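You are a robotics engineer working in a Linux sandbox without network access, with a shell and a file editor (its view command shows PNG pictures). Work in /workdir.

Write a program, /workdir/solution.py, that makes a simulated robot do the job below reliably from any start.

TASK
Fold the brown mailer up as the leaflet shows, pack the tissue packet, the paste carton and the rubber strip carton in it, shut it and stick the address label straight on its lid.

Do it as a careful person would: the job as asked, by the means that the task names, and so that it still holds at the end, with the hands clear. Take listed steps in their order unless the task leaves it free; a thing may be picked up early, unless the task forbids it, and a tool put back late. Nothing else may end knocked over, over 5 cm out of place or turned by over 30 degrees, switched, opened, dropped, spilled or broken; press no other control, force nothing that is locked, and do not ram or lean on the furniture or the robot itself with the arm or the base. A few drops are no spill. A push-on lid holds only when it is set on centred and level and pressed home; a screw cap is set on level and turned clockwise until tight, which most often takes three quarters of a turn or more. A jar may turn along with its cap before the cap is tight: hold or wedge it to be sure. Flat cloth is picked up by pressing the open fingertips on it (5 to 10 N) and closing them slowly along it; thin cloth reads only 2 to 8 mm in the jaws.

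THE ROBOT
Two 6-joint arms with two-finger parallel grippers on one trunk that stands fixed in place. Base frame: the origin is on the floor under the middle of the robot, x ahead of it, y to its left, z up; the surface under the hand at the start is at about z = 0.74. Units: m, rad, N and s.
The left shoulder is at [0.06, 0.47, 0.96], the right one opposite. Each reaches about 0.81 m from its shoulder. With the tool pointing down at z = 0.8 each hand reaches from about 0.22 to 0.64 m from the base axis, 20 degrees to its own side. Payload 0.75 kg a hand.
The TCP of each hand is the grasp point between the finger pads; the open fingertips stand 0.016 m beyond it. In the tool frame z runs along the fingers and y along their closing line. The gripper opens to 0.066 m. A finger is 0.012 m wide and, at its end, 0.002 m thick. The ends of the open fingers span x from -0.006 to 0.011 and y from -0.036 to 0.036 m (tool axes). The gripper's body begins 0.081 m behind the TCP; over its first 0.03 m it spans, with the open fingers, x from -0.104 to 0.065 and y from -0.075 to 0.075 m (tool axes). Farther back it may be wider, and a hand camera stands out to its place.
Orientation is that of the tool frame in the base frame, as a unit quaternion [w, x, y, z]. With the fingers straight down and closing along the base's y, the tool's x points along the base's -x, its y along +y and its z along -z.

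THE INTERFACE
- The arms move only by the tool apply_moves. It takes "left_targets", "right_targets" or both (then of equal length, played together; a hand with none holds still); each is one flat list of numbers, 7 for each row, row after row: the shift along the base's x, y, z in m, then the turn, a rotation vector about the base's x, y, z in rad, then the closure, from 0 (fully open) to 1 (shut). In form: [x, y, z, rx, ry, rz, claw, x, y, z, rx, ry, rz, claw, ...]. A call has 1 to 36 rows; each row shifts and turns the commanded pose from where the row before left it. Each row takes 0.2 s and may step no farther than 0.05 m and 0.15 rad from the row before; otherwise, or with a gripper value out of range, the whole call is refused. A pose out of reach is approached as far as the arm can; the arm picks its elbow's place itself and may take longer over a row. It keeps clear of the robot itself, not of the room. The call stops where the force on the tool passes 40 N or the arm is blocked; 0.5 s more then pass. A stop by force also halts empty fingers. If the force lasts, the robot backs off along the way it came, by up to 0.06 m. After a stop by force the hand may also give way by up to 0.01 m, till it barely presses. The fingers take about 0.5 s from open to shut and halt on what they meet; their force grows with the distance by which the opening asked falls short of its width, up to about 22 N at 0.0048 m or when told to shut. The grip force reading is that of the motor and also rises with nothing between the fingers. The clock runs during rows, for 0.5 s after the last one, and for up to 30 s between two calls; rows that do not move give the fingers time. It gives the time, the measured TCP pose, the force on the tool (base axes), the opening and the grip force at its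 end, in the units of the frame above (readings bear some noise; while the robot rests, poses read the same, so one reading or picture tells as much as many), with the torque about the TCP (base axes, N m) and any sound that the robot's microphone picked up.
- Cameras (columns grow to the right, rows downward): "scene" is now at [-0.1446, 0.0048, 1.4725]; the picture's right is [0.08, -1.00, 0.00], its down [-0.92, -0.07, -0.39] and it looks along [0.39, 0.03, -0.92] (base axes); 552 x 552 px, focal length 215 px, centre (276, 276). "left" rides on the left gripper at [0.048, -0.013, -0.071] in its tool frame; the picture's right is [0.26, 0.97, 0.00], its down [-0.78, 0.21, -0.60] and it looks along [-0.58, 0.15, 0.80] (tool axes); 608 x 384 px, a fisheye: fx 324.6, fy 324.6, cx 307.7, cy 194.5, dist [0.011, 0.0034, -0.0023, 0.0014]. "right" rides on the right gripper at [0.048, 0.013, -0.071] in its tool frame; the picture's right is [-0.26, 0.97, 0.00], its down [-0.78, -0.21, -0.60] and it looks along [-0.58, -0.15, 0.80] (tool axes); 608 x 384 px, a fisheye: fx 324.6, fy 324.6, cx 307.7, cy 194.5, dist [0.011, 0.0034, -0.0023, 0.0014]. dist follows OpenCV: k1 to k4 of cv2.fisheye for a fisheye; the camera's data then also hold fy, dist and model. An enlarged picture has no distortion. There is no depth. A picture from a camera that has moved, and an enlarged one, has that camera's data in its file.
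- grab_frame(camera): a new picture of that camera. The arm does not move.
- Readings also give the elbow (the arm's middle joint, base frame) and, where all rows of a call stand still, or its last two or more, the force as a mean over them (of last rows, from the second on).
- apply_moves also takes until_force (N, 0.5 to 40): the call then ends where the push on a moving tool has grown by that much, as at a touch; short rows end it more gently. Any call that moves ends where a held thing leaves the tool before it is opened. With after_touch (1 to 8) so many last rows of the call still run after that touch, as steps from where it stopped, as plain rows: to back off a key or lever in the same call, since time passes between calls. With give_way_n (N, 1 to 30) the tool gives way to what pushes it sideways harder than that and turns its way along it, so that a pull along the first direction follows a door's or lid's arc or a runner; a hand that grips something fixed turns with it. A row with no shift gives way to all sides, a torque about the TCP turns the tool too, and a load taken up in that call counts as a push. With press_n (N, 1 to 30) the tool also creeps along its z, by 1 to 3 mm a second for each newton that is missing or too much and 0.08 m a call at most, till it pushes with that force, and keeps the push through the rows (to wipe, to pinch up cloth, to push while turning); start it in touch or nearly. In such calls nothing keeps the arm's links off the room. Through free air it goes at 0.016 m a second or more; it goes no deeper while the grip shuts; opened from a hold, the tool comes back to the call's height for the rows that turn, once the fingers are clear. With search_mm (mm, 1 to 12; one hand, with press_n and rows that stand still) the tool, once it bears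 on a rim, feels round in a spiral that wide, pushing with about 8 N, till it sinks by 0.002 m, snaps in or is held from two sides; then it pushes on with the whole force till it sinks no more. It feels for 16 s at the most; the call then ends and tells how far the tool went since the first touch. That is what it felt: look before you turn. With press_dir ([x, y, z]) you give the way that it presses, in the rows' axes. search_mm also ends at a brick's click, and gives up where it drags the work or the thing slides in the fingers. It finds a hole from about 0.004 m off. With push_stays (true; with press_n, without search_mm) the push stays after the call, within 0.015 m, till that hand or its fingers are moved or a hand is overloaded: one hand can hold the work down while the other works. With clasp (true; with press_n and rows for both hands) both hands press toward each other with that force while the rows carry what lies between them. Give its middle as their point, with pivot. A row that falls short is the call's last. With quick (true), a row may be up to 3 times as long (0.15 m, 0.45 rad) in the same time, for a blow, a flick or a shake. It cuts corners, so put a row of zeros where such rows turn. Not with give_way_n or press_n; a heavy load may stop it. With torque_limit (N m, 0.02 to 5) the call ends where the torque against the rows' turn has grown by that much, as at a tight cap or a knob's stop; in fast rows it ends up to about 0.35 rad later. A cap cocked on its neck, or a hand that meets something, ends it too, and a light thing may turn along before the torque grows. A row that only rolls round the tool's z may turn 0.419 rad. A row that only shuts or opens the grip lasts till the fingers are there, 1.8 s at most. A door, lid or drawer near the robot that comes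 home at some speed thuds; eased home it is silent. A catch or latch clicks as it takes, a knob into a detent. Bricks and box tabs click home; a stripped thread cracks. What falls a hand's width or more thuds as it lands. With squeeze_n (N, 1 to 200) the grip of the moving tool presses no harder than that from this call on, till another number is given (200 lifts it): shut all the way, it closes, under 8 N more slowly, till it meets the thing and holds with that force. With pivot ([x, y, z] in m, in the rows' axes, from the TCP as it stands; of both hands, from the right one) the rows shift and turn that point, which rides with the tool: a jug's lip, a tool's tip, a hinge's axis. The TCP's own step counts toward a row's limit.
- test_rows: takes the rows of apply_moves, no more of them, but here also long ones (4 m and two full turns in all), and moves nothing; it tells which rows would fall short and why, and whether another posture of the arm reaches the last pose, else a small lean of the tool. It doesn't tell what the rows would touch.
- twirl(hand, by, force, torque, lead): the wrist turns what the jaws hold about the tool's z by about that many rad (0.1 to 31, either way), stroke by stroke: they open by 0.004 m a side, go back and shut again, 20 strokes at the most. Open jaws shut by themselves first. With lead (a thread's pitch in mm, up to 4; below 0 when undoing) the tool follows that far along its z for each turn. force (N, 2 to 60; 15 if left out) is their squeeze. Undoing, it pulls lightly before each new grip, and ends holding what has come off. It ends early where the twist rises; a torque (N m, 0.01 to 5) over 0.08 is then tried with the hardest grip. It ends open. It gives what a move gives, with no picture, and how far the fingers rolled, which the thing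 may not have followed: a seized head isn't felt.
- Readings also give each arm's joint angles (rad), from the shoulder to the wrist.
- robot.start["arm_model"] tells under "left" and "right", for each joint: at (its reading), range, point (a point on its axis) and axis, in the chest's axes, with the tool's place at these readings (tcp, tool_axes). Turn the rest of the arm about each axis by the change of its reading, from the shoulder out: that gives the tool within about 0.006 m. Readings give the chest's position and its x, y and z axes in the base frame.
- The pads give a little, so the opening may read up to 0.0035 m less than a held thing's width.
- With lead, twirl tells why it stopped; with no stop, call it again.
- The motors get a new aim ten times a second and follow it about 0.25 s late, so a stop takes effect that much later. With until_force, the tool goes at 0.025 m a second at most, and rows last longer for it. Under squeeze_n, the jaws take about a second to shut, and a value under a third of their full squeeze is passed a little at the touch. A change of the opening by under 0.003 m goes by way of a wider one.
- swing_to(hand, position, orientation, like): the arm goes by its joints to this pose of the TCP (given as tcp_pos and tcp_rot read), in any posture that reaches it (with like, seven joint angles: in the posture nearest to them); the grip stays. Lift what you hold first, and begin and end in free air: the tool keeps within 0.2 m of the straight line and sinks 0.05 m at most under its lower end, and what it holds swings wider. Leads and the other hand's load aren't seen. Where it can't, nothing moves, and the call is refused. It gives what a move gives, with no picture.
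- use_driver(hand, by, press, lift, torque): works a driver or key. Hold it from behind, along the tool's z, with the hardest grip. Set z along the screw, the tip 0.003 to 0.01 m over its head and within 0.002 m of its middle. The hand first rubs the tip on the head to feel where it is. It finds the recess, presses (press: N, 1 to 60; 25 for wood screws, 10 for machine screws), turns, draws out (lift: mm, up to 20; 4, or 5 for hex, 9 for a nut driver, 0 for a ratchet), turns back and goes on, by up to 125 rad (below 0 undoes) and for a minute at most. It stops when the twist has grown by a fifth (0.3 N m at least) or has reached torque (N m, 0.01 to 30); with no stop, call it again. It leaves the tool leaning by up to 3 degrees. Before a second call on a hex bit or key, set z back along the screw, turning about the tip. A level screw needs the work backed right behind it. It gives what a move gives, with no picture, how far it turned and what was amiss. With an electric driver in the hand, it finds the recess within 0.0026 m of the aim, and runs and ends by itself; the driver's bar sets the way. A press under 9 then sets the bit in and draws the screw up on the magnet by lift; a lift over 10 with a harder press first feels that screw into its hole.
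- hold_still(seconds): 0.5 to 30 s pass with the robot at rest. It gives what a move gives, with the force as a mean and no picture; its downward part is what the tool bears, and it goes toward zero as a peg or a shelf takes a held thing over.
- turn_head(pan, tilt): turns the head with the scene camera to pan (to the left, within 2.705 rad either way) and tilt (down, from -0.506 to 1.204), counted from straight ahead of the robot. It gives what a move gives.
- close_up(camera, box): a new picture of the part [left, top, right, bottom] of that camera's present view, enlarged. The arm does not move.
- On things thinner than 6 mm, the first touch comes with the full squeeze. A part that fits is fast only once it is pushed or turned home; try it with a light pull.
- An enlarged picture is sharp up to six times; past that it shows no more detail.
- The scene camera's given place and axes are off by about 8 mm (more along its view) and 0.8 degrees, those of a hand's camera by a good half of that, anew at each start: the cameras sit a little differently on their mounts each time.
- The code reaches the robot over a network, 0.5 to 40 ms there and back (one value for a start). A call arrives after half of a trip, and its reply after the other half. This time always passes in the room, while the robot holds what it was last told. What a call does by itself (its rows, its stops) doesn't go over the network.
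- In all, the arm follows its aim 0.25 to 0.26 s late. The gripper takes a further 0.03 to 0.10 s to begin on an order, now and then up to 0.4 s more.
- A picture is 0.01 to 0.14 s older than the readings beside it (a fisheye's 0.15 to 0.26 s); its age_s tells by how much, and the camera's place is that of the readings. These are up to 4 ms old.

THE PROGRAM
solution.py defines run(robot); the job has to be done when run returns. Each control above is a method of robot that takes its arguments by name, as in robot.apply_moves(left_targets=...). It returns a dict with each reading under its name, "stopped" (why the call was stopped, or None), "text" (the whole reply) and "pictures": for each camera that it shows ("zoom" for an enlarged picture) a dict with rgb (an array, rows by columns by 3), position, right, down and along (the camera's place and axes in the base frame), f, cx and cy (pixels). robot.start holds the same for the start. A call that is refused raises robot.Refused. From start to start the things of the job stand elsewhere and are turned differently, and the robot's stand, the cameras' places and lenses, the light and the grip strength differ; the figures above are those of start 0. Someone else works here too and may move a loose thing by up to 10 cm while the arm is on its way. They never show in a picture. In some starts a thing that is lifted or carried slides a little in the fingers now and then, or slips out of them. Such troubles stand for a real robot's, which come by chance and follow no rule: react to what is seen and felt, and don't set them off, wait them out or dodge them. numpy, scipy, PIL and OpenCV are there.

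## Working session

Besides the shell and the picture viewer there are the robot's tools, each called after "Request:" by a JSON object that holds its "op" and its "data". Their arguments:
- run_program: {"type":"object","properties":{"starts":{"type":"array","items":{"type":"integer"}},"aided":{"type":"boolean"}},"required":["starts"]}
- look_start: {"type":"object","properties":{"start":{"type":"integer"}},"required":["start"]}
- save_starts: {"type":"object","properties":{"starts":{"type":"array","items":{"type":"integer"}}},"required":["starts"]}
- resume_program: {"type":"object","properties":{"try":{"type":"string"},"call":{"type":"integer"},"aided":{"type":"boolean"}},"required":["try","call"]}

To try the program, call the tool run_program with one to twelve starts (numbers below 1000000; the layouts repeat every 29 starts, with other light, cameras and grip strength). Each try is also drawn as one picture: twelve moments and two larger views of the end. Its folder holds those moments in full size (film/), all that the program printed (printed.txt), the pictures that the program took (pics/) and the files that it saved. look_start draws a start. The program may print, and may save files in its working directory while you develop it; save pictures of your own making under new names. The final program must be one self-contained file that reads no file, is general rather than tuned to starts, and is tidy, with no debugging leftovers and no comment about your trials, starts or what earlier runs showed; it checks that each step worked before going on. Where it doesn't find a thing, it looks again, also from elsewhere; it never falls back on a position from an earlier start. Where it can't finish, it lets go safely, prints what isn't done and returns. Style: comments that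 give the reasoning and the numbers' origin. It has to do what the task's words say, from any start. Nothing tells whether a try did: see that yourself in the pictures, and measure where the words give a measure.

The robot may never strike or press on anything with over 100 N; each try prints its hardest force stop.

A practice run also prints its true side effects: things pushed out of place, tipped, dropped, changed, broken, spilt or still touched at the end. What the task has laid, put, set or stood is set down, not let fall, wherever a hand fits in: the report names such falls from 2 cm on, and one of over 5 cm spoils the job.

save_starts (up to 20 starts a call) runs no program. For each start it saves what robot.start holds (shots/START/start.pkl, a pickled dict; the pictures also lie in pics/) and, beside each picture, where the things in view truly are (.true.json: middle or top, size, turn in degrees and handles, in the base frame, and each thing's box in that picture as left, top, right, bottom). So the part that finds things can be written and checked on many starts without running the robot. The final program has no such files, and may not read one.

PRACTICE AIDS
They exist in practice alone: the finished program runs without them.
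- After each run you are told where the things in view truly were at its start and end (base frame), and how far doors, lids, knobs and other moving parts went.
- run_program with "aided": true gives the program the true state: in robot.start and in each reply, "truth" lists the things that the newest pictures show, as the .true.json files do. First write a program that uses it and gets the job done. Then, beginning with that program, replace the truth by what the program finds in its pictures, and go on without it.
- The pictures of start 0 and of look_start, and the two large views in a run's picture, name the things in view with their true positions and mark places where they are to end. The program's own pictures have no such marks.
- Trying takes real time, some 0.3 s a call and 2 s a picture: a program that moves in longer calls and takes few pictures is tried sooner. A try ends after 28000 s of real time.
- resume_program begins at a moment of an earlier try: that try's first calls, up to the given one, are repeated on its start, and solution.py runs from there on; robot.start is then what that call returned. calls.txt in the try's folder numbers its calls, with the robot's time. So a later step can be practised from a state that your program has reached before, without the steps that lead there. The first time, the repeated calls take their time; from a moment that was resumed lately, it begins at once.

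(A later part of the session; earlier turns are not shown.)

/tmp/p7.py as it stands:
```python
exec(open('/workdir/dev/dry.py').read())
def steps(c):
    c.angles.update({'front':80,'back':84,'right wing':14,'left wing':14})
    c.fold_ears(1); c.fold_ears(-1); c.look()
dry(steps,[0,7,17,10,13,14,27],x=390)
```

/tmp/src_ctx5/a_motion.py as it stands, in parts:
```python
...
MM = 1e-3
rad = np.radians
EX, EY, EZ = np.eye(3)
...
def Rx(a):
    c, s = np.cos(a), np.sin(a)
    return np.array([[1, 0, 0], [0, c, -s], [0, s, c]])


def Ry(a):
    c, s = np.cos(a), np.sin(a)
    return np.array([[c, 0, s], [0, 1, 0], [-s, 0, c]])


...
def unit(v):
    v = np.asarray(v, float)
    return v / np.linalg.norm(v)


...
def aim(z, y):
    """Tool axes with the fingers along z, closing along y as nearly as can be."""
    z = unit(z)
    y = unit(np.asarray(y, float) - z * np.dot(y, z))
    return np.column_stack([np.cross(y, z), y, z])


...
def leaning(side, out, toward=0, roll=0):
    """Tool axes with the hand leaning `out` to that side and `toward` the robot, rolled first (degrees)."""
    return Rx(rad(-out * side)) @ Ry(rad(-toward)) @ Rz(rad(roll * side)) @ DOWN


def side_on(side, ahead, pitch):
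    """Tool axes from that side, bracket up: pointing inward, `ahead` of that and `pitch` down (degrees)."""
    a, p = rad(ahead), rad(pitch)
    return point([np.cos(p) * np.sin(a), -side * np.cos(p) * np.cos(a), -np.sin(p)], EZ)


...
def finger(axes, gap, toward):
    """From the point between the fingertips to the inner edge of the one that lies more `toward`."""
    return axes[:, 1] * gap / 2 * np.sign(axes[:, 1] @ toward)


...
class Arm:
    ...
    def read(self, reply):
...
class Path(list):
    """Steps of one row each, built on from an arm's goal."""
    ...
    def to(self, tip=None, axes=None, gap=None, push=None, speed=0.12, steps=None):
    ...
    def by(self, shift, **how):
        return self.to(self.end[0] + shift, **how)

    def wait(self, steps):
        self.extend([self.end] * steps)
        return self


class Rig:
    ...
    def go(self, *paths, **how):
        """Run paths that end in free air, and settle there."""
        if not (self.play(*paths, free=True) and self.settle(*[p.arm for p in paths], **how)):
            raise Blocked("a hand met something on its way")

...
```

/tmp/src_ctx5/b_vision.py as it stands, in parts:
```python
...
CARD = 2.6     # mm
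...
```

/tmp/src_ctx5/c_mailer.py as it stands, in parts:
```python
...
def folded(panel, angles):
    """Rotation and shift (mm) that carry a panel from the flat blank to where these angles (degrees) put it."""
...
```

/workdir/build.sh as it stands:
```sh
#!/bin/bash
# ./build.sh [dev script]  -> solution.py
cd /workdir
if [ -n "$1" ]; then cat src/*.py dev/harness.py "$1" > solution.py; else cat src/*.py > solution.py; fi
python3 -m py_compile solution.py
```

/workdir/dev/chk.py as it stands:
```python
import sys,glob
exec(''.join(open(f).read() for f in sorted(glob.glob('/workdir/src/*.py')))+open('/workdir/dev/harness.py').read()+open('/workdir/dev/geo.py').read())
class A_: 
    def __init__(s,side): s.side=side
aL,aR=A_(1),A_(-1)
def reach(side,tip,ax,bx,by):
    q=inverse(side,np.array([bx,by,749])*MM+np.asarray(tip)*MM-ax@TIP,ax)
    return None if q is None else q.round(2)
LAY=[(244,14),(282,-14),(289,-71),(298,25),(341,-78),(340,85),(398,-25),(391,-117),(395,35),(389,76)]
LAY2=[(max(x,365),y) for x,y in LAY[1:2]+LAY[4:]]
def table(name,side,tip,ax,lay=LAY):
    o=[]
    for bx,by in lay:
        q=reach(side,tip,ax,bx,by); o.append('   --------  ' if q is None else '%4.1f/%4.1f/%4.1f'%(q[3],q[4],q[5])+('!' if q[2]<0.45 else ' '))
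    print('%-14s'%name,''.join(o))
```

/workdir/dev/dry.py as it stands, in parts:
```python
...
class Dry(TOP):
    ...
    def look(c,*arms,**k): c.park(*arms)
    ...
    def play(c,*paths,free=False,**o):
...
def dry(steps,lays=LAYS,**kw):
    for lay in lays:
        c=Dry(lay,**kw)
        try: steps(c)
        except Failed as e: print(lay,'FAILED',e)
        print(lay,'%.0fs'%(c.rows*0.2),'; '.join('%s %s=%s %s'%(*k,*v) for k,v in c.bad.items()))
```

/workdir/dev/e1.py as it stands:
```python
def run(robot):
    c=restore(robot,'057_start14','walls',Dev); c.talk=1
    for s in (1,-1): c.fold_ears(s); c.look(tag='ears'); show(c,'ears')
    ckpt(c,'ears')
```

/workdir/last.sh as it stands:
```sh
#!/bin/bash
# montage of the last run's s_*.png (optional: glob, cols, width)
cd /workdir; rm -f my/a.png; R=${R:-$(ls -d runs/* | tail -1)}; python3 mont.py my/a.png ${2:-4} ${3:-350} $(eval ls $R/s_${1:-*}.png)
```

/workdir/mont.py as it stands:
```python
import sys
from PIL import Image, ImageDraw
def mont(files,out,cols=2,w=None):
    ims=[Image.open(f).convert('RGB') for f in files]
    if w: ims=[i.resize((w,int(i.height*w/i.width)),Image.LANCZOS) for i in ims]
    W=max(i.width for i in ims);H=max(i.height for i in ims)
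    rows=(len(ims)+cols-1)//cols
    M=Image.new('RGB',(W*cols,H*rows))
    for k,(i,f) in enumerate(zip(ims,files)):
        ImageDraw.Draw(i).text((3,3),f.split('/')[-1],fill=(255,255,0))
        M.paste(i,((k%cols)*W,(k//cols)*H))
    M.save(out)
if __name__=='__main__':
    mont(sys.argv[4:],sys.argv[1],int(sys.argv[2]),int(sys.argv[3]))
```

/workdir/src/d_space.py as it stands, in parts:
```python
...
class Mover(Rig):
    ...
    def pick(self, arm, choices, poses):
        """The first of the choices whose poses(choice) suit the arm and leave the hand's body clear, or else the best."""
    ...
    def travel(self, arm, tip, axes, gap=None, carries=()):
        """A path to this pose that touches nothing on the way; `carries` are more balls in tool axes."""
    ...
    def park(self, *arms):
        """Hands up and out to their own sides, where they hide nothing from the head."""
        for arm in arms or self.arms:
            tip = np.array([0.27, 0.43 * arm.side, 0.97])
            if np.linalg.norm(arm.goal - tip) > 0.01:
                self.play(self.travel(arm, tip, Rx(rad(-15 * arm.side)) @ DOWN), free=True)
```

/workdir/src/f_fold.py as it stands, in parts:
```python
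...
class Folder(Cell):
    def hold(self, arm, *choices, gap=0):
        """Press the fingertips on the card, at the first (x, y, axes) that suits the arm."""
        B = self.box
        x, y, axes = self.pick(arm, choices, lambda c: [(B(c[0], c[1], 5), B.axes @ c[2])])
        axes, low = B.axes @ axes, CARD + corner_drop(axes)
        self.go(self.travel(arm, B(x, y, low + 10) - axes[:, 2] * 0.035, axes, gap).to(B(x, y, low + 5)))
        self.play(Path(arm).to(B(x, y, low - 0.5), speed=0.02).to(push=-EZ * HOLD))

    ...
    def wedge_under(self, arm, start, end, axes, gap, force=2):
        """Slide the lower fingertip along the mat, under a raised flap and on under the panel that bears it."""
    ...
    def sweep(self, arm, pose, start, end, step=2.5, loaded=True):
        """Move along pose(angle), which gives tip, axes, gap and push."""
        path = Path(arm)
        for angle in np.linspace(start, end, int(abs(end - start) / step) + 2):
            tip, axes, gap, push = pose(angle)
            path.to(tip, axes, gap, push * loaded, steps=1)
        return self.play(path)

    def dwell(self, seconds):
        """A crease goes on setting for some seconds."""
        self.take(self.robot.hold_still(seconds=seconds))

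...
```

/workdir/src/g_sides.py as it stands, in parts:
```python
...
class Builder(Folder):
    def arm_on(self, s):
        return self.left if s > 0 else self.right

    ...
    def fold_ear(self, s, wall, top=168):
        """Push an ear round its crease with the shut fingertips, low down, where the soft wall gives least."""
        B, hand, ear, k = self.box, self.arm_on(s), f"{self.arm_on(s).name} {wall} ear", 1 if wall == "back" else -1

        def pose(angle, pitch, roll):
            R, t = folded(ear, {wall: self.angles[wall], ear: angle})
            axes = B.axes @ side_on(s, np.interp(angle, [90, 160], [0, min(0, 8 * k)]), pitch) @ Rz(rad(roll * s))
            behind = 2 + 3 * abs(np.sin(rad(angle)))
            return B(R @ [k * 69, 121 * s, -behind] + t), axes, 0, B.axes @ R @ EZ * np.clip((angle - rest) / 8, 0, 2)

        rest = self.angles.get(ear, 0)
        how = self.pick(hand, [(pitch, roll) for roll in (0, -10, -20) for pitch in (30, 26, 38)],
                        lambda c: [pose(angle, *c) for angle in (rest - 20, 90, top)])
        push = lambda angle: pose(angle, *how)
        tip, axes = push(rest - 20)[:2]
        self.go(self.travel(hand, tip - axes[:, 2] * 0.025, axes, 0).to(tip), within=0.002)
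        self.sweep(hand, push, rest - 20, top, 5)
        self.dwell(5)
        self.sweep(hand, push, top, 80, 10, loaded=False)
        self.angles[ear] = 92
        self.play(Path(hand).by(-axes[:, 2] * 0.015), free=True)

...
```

```bash
cd /workdir && python3 - <<'E'
s=open('/workdir/src/g_sides.py').read()
s=s.replace("""        def pose(angle, pitch, roll):
""","""        def pose(angle, first, last, roll):
            pitch = np.interp(angle, [60, 140], [first, last])
""").replace("""            pitch = np.interp(angle, [60, 140], [first, last])
            R, t = folded(ear, {wall: self.angles[wall], ear: angle})
""","""            R, t = folded(ear, {wall: self.angles[wall], ear: angle})
            pitch = np.interp(angle, [60, 140], [first, last])
""")
s=s.replace("[(pitch, roll) for roll in (0, -10, -20) for pitch in (30, 26, 38)]","[(first, last, roll) for roll in (0, -10, -20) for first in (42, 50) for last in (32, 27, 38)]")
s=s.replace("for angle in (rest - 20, 90, top)]","for angle in (rest - 20, 60, 100, top)]")
open('/workdir/src/g_sides.py','w').write(s)
E
timeout 900 python3 /tmp/p7.py; ./build.sh dev/e1.py
```

```text
0 123s fold_ear:1137 l rail/lw=-2 ; fold_ear:1139 l rail/lw=1 ; fold_ear:1137 l motor/lw=3 ; fold_ear:1139 l motor/lw=3 ; fold_ear:1137 r rail/rw=-2 ; fold_ear:1139 r rail/rw=1 ; fold_ear:1137 r motor/rw=3 ; fold_ear:1139 r motor/rw=3 
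7 124s fold_ear:1137 l rail/lw=-2 ; fold_ear:1139 l rail/lw=1 ; fold_ear:1137 l motor/lw=3 ; fold_ear:1139 l motor/lw=3 ; fold_ear:1137 r rail/rw=-2 ; fold_ear:1139 r rail/rw=1 ; fold_ear:1137 r motor/rw=3 ; fold_ear:1139 r motor/rw=3 
17 121s fold_ear:1137 l rail/lw=-2 ; fold_ear:1139 l rail/lw=1 ; fold_ear:1137 l motor/lw=3 ; fold_ear:1139 l motor/lw=3 ; fold_ear:1137 r rail/rw=-2 ; fold_ear:1139 r rail/rw=1 ; fold_ear:1137 r motor/rw=3 ; fold_ear:1139 r motor/rw=3 
10 128s fold_ear:1137 l rail/lw=-2 ; fold_ear:1139 l rail/lw=1 ; fold_ear:1137 l motor/lw=3 ; fold_ear:1139 l motor/lw=3 ; fold_ear:1137 r rail/rw=-2 ; fold_ear:1139 r rail/rw=1 ; fold_ear:1137 r motor/rw=3 ; fold_ear:1139 r motor/rw=3 
13 122s fold_ear:1137 l rail/lw=-2 ; fold_ear:1139 l rail/lw=1 ; fold_ear:1137 l motor/lw=3 ; fold_ear:1139 l motor/lw=3 ; fold_ear:1137 r rail/rw=-2 ; fold_ear:1139 r rail/rw=1 ; fold_ear:1137 r motor/rw=3 ; fold_ear:1139 r motor/rw=3 
14 120s hold_inside:1118 r ease=0.3 q[ 0.8  0.6  1.9 -0.1  0.3 -2. ] x249; fold_ear:1137 l rail/lw=-2 ; fold_ear:1139 l rail/lw=1 ; fold_ear:1137 l motor/lw=3 ; fold_ear:1139 l motor/lw=3 ; fold_ears:1148 r ease=0.3 q[ 0.8  0.6  1.9 -0.1  0.3 -2. ] x249; hold_inside:1118 l rail/lfe=-1 ; fold_ear:1137 r rail/rw=-2 ; fold_ear:1139 r rail/rw=1 ; fold_ear:1137 r motor/rw=3 ; fold_ear:1139 r motor/rw=3 ; fold_ears:1148 l rail/lfe=-1 
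27 123s fold_ear:1137 l rail/lw=-2 ; fold_ear:1139 l rail/lw=1 ; fold_ear:1137 l motor/lw=3 ; fold_ear:1139 l motor/lw=3 ; fold_ear:1137 r rail/rw=-2 ; fold_ear:1139 r rail/rw=1 ; fold_ear:1137 r motor/rw=3 ; fold_ear:1139 r motor/rw=3 
```

Request:
{"op": "resume_program", "data": {"try": "057_start14", "call": 106, "aided": true}}

```text
start 14: the program ran to its end; ended at 422 s after 48 calls; force stops 0; side effects: none; picture: runs/059_start14/film.png
truly, at the start (base frame, m): brown mailer middle [0.391, -0.117, 0.75], turned -90.0 degrees; tissue packet middle [0.559, 0.278, 0.757], turned 71.0 degrees; brown mailer inside top [0.395, -0.117, 0.752], turned -90.0 degrees; paste carton middle [0.428, 0.303, 0.758], turned -174.0 degrees; rubber strip carton middle [0.442, 0.24, 0.757], turned 36.0 degrees; address label middle [0.461, -0.437, 0.824], turned -90.0 degrees; brown mailer front wall middle [0.314, -0.116, 0.75], turned to 0.0 degrees (shut 90.0, open 0.0); brown mailer right front ear middle [0.315, -0.227, 0.75], turned to -0.0 degrees (shut 90.0, open 0.0); brown mailer right outer wall middle [0.39, -0.239, 0.75], turned to 0.0 degrees (shut 90.0, open 0.0); brown mailer left front ear middle [0.316, -0.006, 0.75], turned to -0.0 degrees (shut 90.0, open 0.0); brown mailer left inner wall middle [0.392, 0.069, 0.75], turned to -0.0 degrees (shut 90.0, open 0.0); brown mailer back wall middle [0.467, -0.117, 0.75], turned to -0.0 degrees (shut 90.0, open 0.0); packing board middle [0.463, -0.117, 0.744], turned -90.0 degrees; brown mailer right wall top middle [0.39, -0.272, 0.75], turned to -0.0 degrees (shut 90.0, open 0.0); brown mailer left wall top middle [0.392, 0.038, 0.75], turned to -0.0 degrees (shut 90.0, open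 0.0); brown mailer left outer wall middle [0.391, 0.006, 0.75], turned to 0.0 degrees (shut 90.0, open 0.0)
truly, at the end (base frame, m): brown mailer middle [0.406, -0.112, 0.75], turned -83.0 degrees; tissue packet middle [0.559, 0.278, 0.757], turned 71.0 degrees; brown mailer inside top [0.41, -0.111, 0.752], turned -83.0 degrees; paste carton middle [0.428, 0.303, 0.758], turned -174.0 degrees; rubber strip carton middle [0.442, 0.24, 0.757], turned 36.0 degrees; address label middle [0.461, -0.437, 0.824], turned -90.0 degrees; brown mailer right inner wall middle [0.43, -0.297, 0.751], turned to -0.0 degrees (shut 90.0, open 0.0); label feeder middle [0.522, -0.438, 0.786], turned -90.0 degrees; brown mailer right front ear middle [0.378, -0.202, 0.784], turned to 101.2 degrees (shut 90.0, open 0.0); brown mailer right wall top middle [0.426, -0.266, 0.751], turned to -0.0 degrees (shut 90.0, open 0.0); brown mailer right lid wing middle [0.488, -0.204, 0.852], turned to 21.2 degrees (shut 90.0, open 0.0); brown mailer right outer wall middle [0.422, -0.233, 0.751], turned to 0.1 degrees (shut 90.0, open 0.0); brown mailer right back ear middle [0.453, -0.193, 0.782], turned to 100.7 degrees (shut 90.0, open 0.0); brown mailer front wall middle [0.348, -0.12, 0.777], turned to 67.6 degrees (shut 90.0, open 0.0); brown mailer tuck flap middle [0.502, -0.099, 0.919], turned to 0.1 degrees (shut 90.0, open 0.0); brown mailer lid middle [0.482, -0.102, 0.85], turned to -0.9 degrees (shut 90.0, open 0.0)
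truly, parts that move: brown mailer front wall turns from 90 (shut) to 0 (open) degrees: 0 at the start, 0 to 84.8 on the way, 67.6 at the end; brown mailer right front ear turns from 90 (shut) to 0 (open) degrees: -0 at the start, -1 to 172 on the way, 101.2 at the end; brown mailer right outer wall turns from 90 (shut) to 0 (open) degrees: 0 at the start, 0 to 0.1 on the way, 0.1 at the end; brown mailer left front ear turns from 90 (shut) to 0 (open) degrees: -0 at the start, -8.8 to 157 on the way, 91.8 at the end; brown mailer left inner wall turns from 90 (shut) to 0 (open) degrees: -0 at the start, -0 to -0 on the way, -0 at the end; brown mailer back wall turns from 90 (shut) to 0 (open) degrees: -0 at the start, -0 to 80.5 on the way, 74.3 at the end; brown mailer right wall top turns from 90 (shut) to 0 (open) degrees: -0 at the start, -0 to -0 on the way, -0 at the end; brown mailer left wall top turns from 90 (shut) to 0 (open) degrees: -0 at the start, -0 to 0.1 on the way, 0.1 at the end
     r [ 11.9 -11.7   2.2] F[  0.2   0.4 -10.6] F=82 B=74 lfe=-9 rfe=-1 lbe=-1 rbe=-1 rw=14 box[9.6 5.8 1. ] yaw7 tilt0
    route left 3 0.1s
     l [-43.4  60.2  23.3] F[-0.1 -2.1 -0.6] F=68 B=74 lfe=155 lbe=-1 rbe=-1 box[9.6 5.8 1. ] yaw7 tilt0
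     l [-22.2 102.6  23. ] F[ 0.4 -0.4  1.1] F=68 B=74 lfe=92 lbe=-1 rbe=-1 box[9.6 5.8 1. ] yaw7 tilt0
    route left 3 0.0s
     l [43.9 60.1 25.6] F[-1.1  3.9  1.1] F=68 B=64 lfe=92 lbe=156 rbe=-1 lw=1 box[9.6 5.8 1. ] yaw7 tilt0
     l [ 23.2 101.2  26.9] F[-2.8  5.   2.7] F=68 B=65 lfe=92 lbe=93 lw=1 box[9.6 5.8 1. ] yaw7 tilt0
ears rw=14 F=68 B=65 lfe=92 lbe=93 lw=1 rfe=-1 rbe=-1 [9.6 5.8 1. ] yaw7 tilt0
ears | F=68 rfe=-1 rbe=-1 rw=14 box[9.6 5.8 1. ] yaw7 tilt0 | 
    route left 4 0.0s
     l [11.1 11.   1.5] F[ -0.2   0.2 -10.3] F=68 B=65 lfe=92 lbe=93 rbe=-1 lw=1 box[9.6 5.8 1. ] yaw7 tilt0
     r [-48.4 -59.5  23.4] F[-0.1  0.3  0.2] F=69 B=65 lfe=92 rfe=171 lbe=93 rbe=-1 box[9.6 5.8 1. ] yaw7 tilt0
     r [ -27.2 -102.4   33.6] F[ 0.7  1.8 -2.4] F=68 B=65 lfe=92 rfe=101 lbe=93 rbe=-1 box[9.6 5.8 1. ] yaw7 tilt0
    route right 4 0.0s
     r [ 50.8 -68.3  23.9] F[ 0.2  4.7 -1.2] F=68 B=60 lfe=92 rfe=101 lbe=93 rbe=170 rw=40 box[9.6 5.8 1. ] yaw7 tilt0
     r [  29.1 -100.2   33.9] F[-0.8 -1.6  0.2] F=68 B=74 lfe=92 rfe=101 lbe=93 rbe=101 rw=21 box[9.6 5.8 1. ] yaw7 tilt0
ears rw=21 F=68 B=74 Lid=-1 lfe=92 lbe=93 lw=1 rfe=101 rbe=101 [9.6 5.8 1. ] yaw7 tilt0
ears | F=68 Lid=-1 rfe=101 rbe=101 rw=21 box[9.6 5.8 1. ] yaw7 tilt0 | 
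CKPT ears call 154 t=422.3
```

```bash
cd /workdir && ./last.sh 's_*.png' 2 700; ls runs/059_start14; python3 -c "
from PIL import Image
im=Image.open('/workdir/runs/059_start14/film.png'); print(im.size)"
```

```text
calls.txt
ck_ears.pkl
film
film.png
pics
printed.txt
s_00_ears.png
s_01_ears.png
solution.py
(1280, 1000)ls: cannot access 'runs/059_start14/s_s_*.png.png': No such file or directory
Traceback (most recent call last):
  File "/workdir/mont.py", line 14, in <module>
    mont(sys.argv[4:],sys.argv[1],int(sys.argv[2]),int(sys.argv[3]))
    ~~~~^^^^^^^^^^^^^^^^^^^^^^^^^^^^^^^^^^^^^^^^^^^^^^^^^^^^^^^^^^^^
  File "/workdir/mont.py", line 6, in mont
    W=max(i.width for i in ims);H=max(i.height for i in ims)
ValueError: max() iterable argument is empty
```

View /workdir/my/a.png

```text
The path /workdir/my/a.png does not exist. Please provide a valid path.
```

```bash
cd /workdir && ./last.sh '*' 2 600; cat last.sh
```

```text
#!/bin/bash
# montage of the last run's s_*.png (optional: glob, cols, width)
cd /workdir; rm -f my/a.png; R=${R:-$(ls -d runs/* | tail -1)}; python3 mont.py my/a.png ${2:-4} ${3:-350} $(eval ls $R/s_${1:-*}.png)
```

View /workdir/my/a.png

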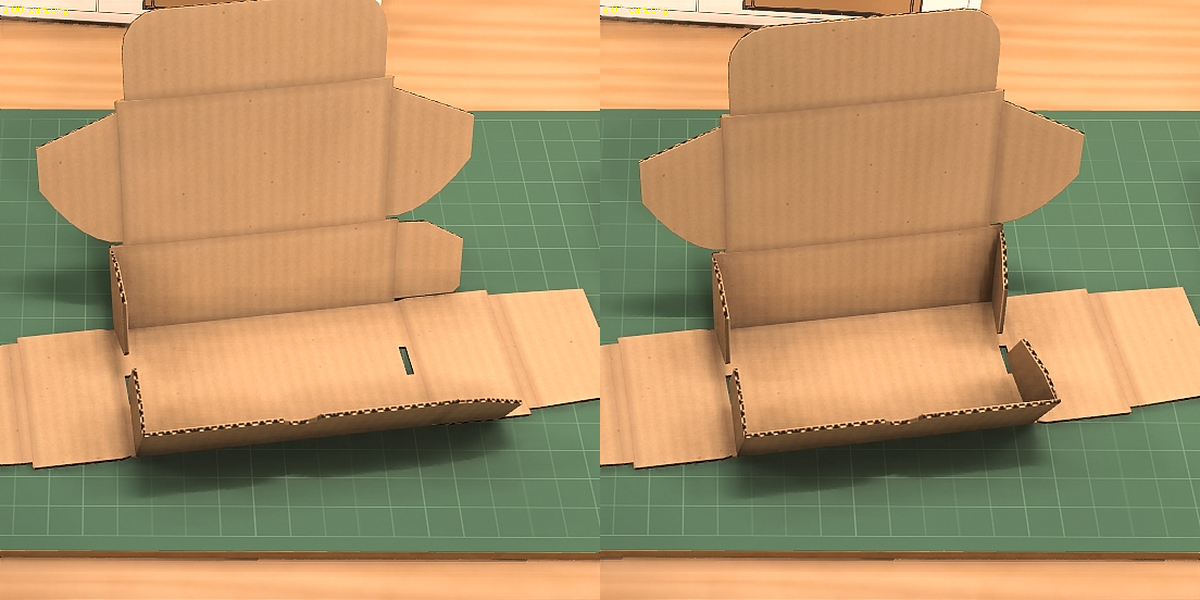

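```bash
cd /workdir
cat >> src/g_sides.py <<'E'

    def grip_front(self, arm, y=50):
        """Pinch the front wall from above and stand it upright; gives pose(lift, push) for that hold."""
        B, s, rest = self.box, arm.side, self.angles["front"]

        def pose(angle, out, roll):
            R, t = folded("front", {"front": angle})
            return B(R @ [-90, y * s, CARD / 2] + t), B.axes @ Ry(rad(angle - 90)) @ leaning(s, out, 0, roll)

        how = self.pick(arm, [(out, roll) for roll in (90, -90) for out in (12, 22, 32)], lambda c: [pose(rest, *c), pose(88, *c)])
        tip, axes = pose(rest, *how)
        self.go(self.travel(arm, tip - axes[:, 2] * 0.03, axes, 0.03).to(tip), within=0.002)
        self.play(Path(arm).to(gap=0).wait(3).to(push=axes[:, 2] * 7))
        self.sweep(arm, lambda angle: (*pose(angle, *how), 0, -EZ * 8), rest, 88, 4)
        self.angles["front"] = 88
        return pose(88, *how)[0]

    def raise_side(self, s, holder, held):
        """Lift the mailer's front, slip a finger under the side flap, and stand the flap up."""
        B, hand, gap = self.box, self.arm_on(s), 0.05
        outer = hand.name + " outer"

        def fork(angle, inward, over):
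            R, t = folded(outer, {outer: angle})
            axes = B.axes @ aim(side_on(s, 90 - inward, 44)[:, 2], R @ EZ * over * s)
            return B(R @ [-30, 180 * s, 0] + t) - finger(axes, gap, B.axes @ -R @ EZ), axes, gap, B.axes @ R @ EZ * min(1.2, angle / 12)

        how = self.pick(hand, [(inward, over) for over in (1, -1) for inward in (25, 35, 15, 45)],
                        lambda c: [fork(angle, *c) for angle in (0, 45, 95)])
        axes = fork(0, *how)[1]
        self.play(Path(holder).to(push=0).to(held + B.axes @ [2 * MM, 0, 21 * MM], speed=0.04), free=True)
        way = unit(B.axes.T @ axes[:, 2] * [1, 1, 0])[:2]
        self.wedge_under(hand, [-30, 180 * s] - way * 34, (-30, 180 * s), B.axes.T @ axes, gap, 1)
        self.play(Path(holder).to(held, speed=0.04).to(push=-EZ * 8))
        self.sweep(hand, lambda angle: fork(angle, *how), 5, 92, 4)
        self.dwell(3)
        self.sweep(hand, lambda angle: fork(angle, *how), 92, 44, 8, loaded=False)
        self.angles[outer] = 48
        self.play(Path(hand).by(-hand.goal_axes[:, 2] * 0.045), free=True)

    def roll_side(self, s):
        """Roll the flap over the ears: one finger turns the inner wall down, the other backs the outer wall."""
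        B, hand = self.box, self.arm_on(s)
        outer, top, inner = (f"{hand.name} {part}" for part in ("outer", "top", "inner"))

        def pose(turned, toward, roll):
            # Up to 90 the outer wall rises; what comes after is shared by the two creases at its top.
            over = max(0, turned - 90)
            R, t = folded(inner, {outer: min(turned, 90), top: over / 2, inner: over / 2})
            touch = R @ [-4, 194 * s, 0] + t
            out = np.interp(over, [90, 165], [32, 0])
            axes = B.axes @ Rx(rad(-out * s)) @ leaning(s, 0, toward, 180 + roll)
            gap = max(0, 95.5 - touch[1] * s) / np.cos(rad(out)) * MM
            return B(touch) - finger(axes, gap, -EY * s), axes, gap, B.axes @ R @ EZ * np.interp(turned, [50, 90, 100, 150, 180], [0, 1, 2.3, 2.3, 0])

        rest = self.angles[outer]
        how = self.pick(hand, [(toward, roll) for roll in (0, 8) for toward in (6, 12)],
                        lambda c: [pose(turned, *c) for turned in (rest - 12, 90, 180, 270)])
        roll = lambda turned: pose(turned, *how)
        self.go(self.travel(hand, roll(rest - 12)[0] + EY * s * 0.012 + EZ * 0.01, roll(rest - 12)[1], 0).to(roll(rest - 12)[0]), within=0.003)
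        for a, b in ((rest - 12, 90), (90, 135), (135, 180), (180, 225), (225, 268)):
            self.sweep(hand, roll, a, b, 4)
        self.play(Path(hand).to(gap=0).wait(5))
        print(self.text[-300:])
        self.angles.update({outer: 90, top: 90, inner: 90})
        self.play(Path(hand).to(gap=0.03).wait(2).by(-hand.goal_axes[:, 2] * 0.055), free=True)

    def fold_side(self, s):
        holder = self.arm_on(-s)
        held = self.grip_front(holder)
        self.raise_side(s, holder, held)
        self.roll_side(s)
        self.play(Path(holder).to(push=0).to(gap=0.03).wait(2).by(-holder.goal_axes[:, 2] * 0.035), free=True)
        self.park(self.arm_on(s), holder)
E
cat > /tmp/p8.py <<'E'
exec(open('/workdir/dev/dry.py').read())
def steps(c):
    c.text=''
    c.angles.update({'front':70,'back':74,'right wing':14,'left wing':14,**{f'{a} {b} ear':95 for a in('left','right') for b in('front','back')}})
    c.fold_side(1); c.fold_side(-1); c.look()
dry(steps,[0,7,17,10,13,14,27],x=390)
E
timeout 900 python3 /tmp/p8.py | grep -v '^$'
```

```text
0 FAILED the right hand can't reach [ 0.4 -0.2  0.8]
0 137s wedge_under:987 l ease=0.29 q[-0.8  0.4  2.5  2.9  0.6  1.7] x201; wedge_under:988 l ease=0.28 q[-0.8  0.4  2.5  2.9  0.6  1.6] x201; wedge_under:990 l ease=0.28 q[-0.8  0.4  2.5  2.9  0.6  1.7] x205; raise_side:1184 l ease=0.25 q[-0.9  0.3  2.3  2.3  0.3  2.9] x271; raise_side:1184 l REACH=-1 [-29.4 121.   86.2]; raise_side:1186 l REACH=-1 [-37.1  68.5  95.8]; raise_side:1186 l ease=0.29 q[-0.9  0.3  2.3  2.3  0.3  2.9] x271; raise_side:1188 l ease=0.31 q[-0.9  0.2  2.4  2.3  0.3  2.8] x256; raise_side:1188 l REACH=-1 [-53.3 155.  106.7]; roll_side:1209 l ease=0.31 q[-0.9  0.2  2.4  2.3  0.3  2.7] x260; roll_side:1211 l ease=0.29 q[-0.5  0.3  2.1 -1.   0.5 -2.9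] x266; roll_side:1211 l REACH=-1 [ -4.  166.9  70.2]; roll_side:1212 l ease=0.29 q[-0.5  0.3  2.1 -1.   0.5 -2.9] x266; roll_side:1215 l ease=0.29 q[-0.5  0.3  2.1 -1.   0.5 -2.9] x266; roll_side:1215 l REACH=-1 [ -5.9 181.   80.5]; wedge_under:987 r plate/label=6 ; wedge_under:988 r plate/label=4 ; wedge_under:988 r d405/feeder=3 ; wedge_under:990 r d405/feeder=3 ; raise_side:1184 r ease=0.29 q[ 1.   0.3  2.2 -2.2  0.3 -2.9] x269; raise_side:1184 r REACH=-1 [ -27.7 -131.1   79.7]; raise_side:1186 r REACH=-1 [-37.1 -68.5  95.8]; raise_side:1186 r ease=0.31 q[ 1.   0.3  2.3 -2.2  0.3 -2.8] x269; raise_side:1188 r REACH=-1 [ -40.  -145.7   91. ]
7 FAILED the left hand can't reach [0.4 0.2 0.8]
7 40s raise_side:1184 l ease=0.29 q[-1.   0.3  2.2  2.2  0.3  2.9] x269; raise_side:1184 l REACH=-1 [-27.7 131.1  79.7]; raise_side:1186 l REACH=-1 [-37.1  68.5  95.8]; raise_side:1186 l ease=0.31 q[-1.   0.3  2.3  2.2  0.3  2.8] x269; raise_side:1188 l REACH=-1 [-40.  145.7  91. ]
17 FAILED the left hand can't reach [0.4 0.1 0.8]
17 40s wedge_under:987 l ease=0.02 q[-1.2  0.5  2.2  1.6  0.6  2.3] x207; wedge_under:987 l wrist/platform=-2 ; wedge_under:988 l ease=0.23 q[-1.2  0.5  2.1  1.7  0.6  2.3] x181; wedge_under:988 l wrist/platform=-5 ; wedge_under:990 l wrist/platform=-3 ; raise_side:1184 l ease=0.31 q[-1.1  0.5  2.   1.6  0.6  2.8] x242; raise_side:1184 l REACH=-1 [-17.5 160.5  47.3]; raise_side:1186 l REACH=-1 [-33.7  66.7  91.1]; raise_side:1188 l ease=0.28 q[-1.1  0.5  2.1  1.5  0.6  2.9] x226; raise_side:1188 l REACH=-1 [-47.9 172.3  73.4]
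10 FAILED the right hand can't reach [ 0.4 -0.1  0.8]
10 139s wedge_under:987 l wrist/platform=3 ; wedge_under:988 l wrist/platform=0 ; wedge_under:988 l ease=0.32 q[-0.7  0.4  2.7  2.8  0.7  1.6] x189; wedge_under:990 l ease=0.31 q[-0.7  0.4  2.6  2.8  0.7  1.6] x209; wedge_under:990 l wrist/platform=2 ; raise_side:1184 l ease=0.31 q[-0.8  0.2  2.5  2.3  0.4  2.8] x263; raise_side:1184 l REACH=-1 [-27.  125.5  81.8]; raise_side:1186 l REACH=-1 [-35.7  67.5  93.4]; raise_side:1186 l ease=0.26 q[-0.9  0.2  2.5  2.3  0.4  2.9] x263; raise_side:1188 l ease=0.32 q[-0.9  0.1  2.5  2.3  0.4  2.8] x247; raise_side:1188 l REACH=-1 [-54.4 149.7 105.6]; roll_side:1211 l ease=0.25 q[-0.4  0.2  2.2 -0.9  0.6 -2.9] x351; roll_side:1211 l REACH=-1 [ -4.  127.6  96.2]; roll_side:1211 l rail/li=1 ; roll_side:1212 l ease=0.27 q[-0.6  0.4  2.1 -1.   0.5 -2.9] x254; roll_side:1212 l rail/li=1 ; roll_side:1215 l ease=0.27 q[-0.6  0.4  2.1 -1.   0.5 -2.9] x254; roll_side:1215 l REACH=-1 [-5.9 83.4 67.4]; wedge_under:987 r ease=0.02 q[ 1.2  0.5  2.1 -1.6  0.6 -2.4] x207; wedge_under:987 r wrist/platform=-2 ; wedge_under:988 r ease=0.23 q[ 1.2  0.6  2.1 -1.7  0.6 -2.3] x181; wedge_under:988 r wrist/platform=-5 ; wedge_under:990 r wrist/platform=-3 ; raise_side:1184 r ease=0.26 q[ 1.1  0.6  2.  -1.5  0.6 -2.9] x242; raise_side:1184 r REACH=-1 [ -17.5 -160.5   47.3]; raise_side:1186 r REACH=-1 [-33.7 -66.7  91.1]; raise_side:1188 r REACH=-1 [ -32.2 -168.1   57.7]
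13 188s wedge_under:987 l ease=0.02 q[-1.1  0.4  2.3  1.8  0.6  2.2] x207; wedge_under:987 l wrist/platform=-2 ; wedge_under:988 l ease=0.23 q[-1.1  0.5  2.3  1.9  0.6  2.1] x181; wedge_under:988 l wrist/platform=-5 ; wedge_under:990 l wrist/platform=-3 ; raise_side:1184 l ease=0.26 q[-1.1  0.4  2.2  1.7  0.5  2.9] x241; raise_side:1184 l REACH=-1 [-19.4 153.   57.1]; raise_side:1186 l REACH=-1 [-33.7  66.7  91.1]; raise_side:1188 l REACH=-1 [-34.1 161.1  67.9]; roll_side:1209 l ease=0.26 q[-1.1  0.3  2.2  1.6  0.6  2.9] x232; roll_side:1211 l ease=0.3 q[-0.6  0.4  2.1 -1.1  0.3 -2.8] x242; roll_side:1211 l REACH=-1 [ -4.  171.4  65. ]; roll_side:1212 l ease=0.3 q[-0.6  0.4  2.1 -1.1  0.3 -2.8] x242; roll_side:1215 l ease=0.3 q[-0.6  0.4  2.1 -1.1  0.3 -2.8] x242; roll_side:1215 l REACH=-1 [ -7.8 185.   74.8]; wedge_under:987 r ease=0.14 q[ 0.8  0.2  2.6 -2.8  0.5  1.4] x179; wedge_under:987 r d405/platform=2 ; wedge_under:988 r ease=0.27 q[ 0.8  0.4  2.5 -2.9  0.6  1.5] x187; wedge_under:988 r wrist/platform=5 ; wedge_under:990 r ease=0.27 q[ 0.8  0.4  2.5 -2.9  0.6  1.5] x191; raise_side:1184 r ease=0.08 q[ 1.1  0.3  2.2 -1.8  0.3 -0.5] x178; raise_side:1184 r d405/platform=1 ; raise_side:1186 r ease=0.08 q[ 1.1  0.3  2.2 -1.8  0.3 -0.5] x178; raise_side:1186 r d405/platform=1 ; raise_side:1188 r ease=-0.79 q[ 0.9  0.1  2.5 -2.2  0.3  0.3] x161; raise_side:1188 r d405/platform=-9 ; roll_side:1209 r ease=-0.31 q[ 0.9  0.1  2.5 -2.2  0.3  0.4] x170; roll_side:1209 r d405/platform=-1 ; roll_side:1211 r ease=0.29 q[0.5 0.3 2.1 1.  0.5 2.9] x266; roll_side:1211 r REACH=-1 [  -4.  -162.1   75. ]; roll_side:1212 r ease=0.29 q[0.5 0.3 2.1 1.  0.5 2.9] x266; roll_side:1215 r ease=0.29 q[0.5 0.3 2.1 1.  0.5 2.9] x266; roll_side:1215 r REACH=-1 [  -5.9 -176.6   85.6]
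14 175s grip_front:1161 r ease=0.3 q[ 0.9  0.3  2.2 -0.5  0.3 -0.2] x219; grip_front:1162 r ease=0.3 q[ 0.9  0.3  2.2 -0.5  0.3 -0.2] x219; grip_front:1163 r ease=0.3 q[ 0.9  0.3  2.2 -0.5  0.3 -0.2] x219; wedge_under:987 l wrist/platform=3 ; wedge_under:988 l wrist/platform=0 ; wedge_under:990 l wrist/platform=2 ; raise_side:1184 l REACH=-1 [-18.5 162.4  42.3]; raise_side:1186 l REACH=-1 [-35.7  67.5  93.4]; raise_side:1188 l ease=0.29 q[-1.2  0.5  2.   1.6  0.5  2.9] x219; roll_side:1209 l ease=0.29 q[-1.1  0.4  2.   1.5  0.5  2.9] x245; roll_side:1211 l rail/li=0 ; roll_side:1215 l plate/d405=-11 ; fold_side:1222 r d405/plate=-11 ; wedge_under:987 r ease=0.02 q[ 0.8  0.3  2.7 -2.5  0.7  1.4] x200; wedge_under:987 r wrist/platform=-1 ; wedge_under:988 r ease=0.18 q[ 0.8  0.4  2.7 -2.6  0.7  1.5] x180; wedge_under:988 r wrist/platform=-6 ; wedge_under:990 r wrist/platform=-4 ; raise_side:1184 r ease=0.04 q[ 1.   0.2  2.4 -1.7  0.5 -0.7] x178; raise_side:1184 r d405/platform=1 ; raise_side:1186 r ease=0.04 q[ 1.   0.2  2.4 -1.7  0.5 -0.7] x178; raise_side:1186 r d405/platform=1 ; raise_side:1188 r ease=-1.07 q[ 0.9 -0.   2.6 -1.9  0.5  0. ] x159; raise_side:1188 r d405/platform=-18 ; roll_side:1209 r ease=-0.74 q[ 0.9 -0.   2.6 -1.7  0.5  0. ] x164; roll_side:1209 r d405/platform=-8 ; roll_side:1211 r ease=0.25 q[0.6 0.3 2.2 1.  0.3 2.9] x243; roll_side:1211 r rail/ri=-2 ; roll_side:1211 r REACH=-1 [ -4.  -73.9  45.2]; roll_side:1212 r ease=0.25 q[0.6 0.3 2.2 1.  0.3 2.9] x243; roll_side:1212 r rail/ri=-1 ; roll_side:1215 r ease=0.25 q[0.6 0.3 2.2 1.  0.3 2.9] x243; roll_side:1215 r REACH=-1 [ -7.8 -82.   62.8]; fold_side:1223 r ease=0.27 q[0.6 0.3 2.2 1.  0.3 2.9] x253
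27 FAILED the right hand can't reach [ 0.4 -0.1  0.8]
27 136s wedge_under:987 l wrist/platform=3 ; wedge_under:988 l wrist/platform=0 ; wedge_under:990 l wrist/platform=2 ; raise_side:1184 l ease=0.27 q[-0.9  0.2  2.5  2.3  0.4  2.9] x263; raise_side:1184 l REACH=-1 [-27.  125.5  81.8]; raise_side:1186 l REACH=-1 [-35.7  67.5  93.4]; raise_side:1188 l ease=0.28 q[-0.9  0.1  2.5  2.2  0.4  2.9] x247; raise_side:1188 l REACH=-1 [-54.4 149.7 105.6]; roll_side:1211 l ease=0.26 q[-0.4  0.2  2.2 -0.9  0.6 -2.9] x335; roll_side:1211 l REACH=-1 [ -4.  133.9  93.7]; roll_side:1212 l ease=0.26 q[-0.4  0.2  2.2 -0.9  0.6 -2.9] x335; roll_side:1215 l ease=0.26 q[-0.4  0.2  2.2 -0.9  0.6 -2.9] x335; roll_side:1215 l REACH=-1 [ -5.9 149.7 106.2]; wedge_under:987 r ease=0.02 q[ 1.2  0.5  2.1 -1.6  0.6 -2.3] x207; wedge_under:987 r wrist/platform=-2 ; wedge_under:988 r ease=0.23 q[ 1.2  0.5  2.1 -1.7  0.6 -2.3] x181; wedge_under:988 r wrist/platform=-5 ; wedge_under:990 r wrist/platform=-3 ; raise_side:1184 r ease=0.29 q[ 1.1  0.5  2.  -1.5  0.6 -2.9] x242; raise_side:1184 r REACH=-1 [ -17.5 -160.5   47.3]; raise_side:1186 r REACH=-1 [-33.7 -66.7  91.1]; raise_side:1188 r ease=0.26 q[ 1.2  0.5  2.  -1.5  0.6 -2.9] x226; raise_side:1188 r REACH=-1 [ -47.9 -172.3   73.4]
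```

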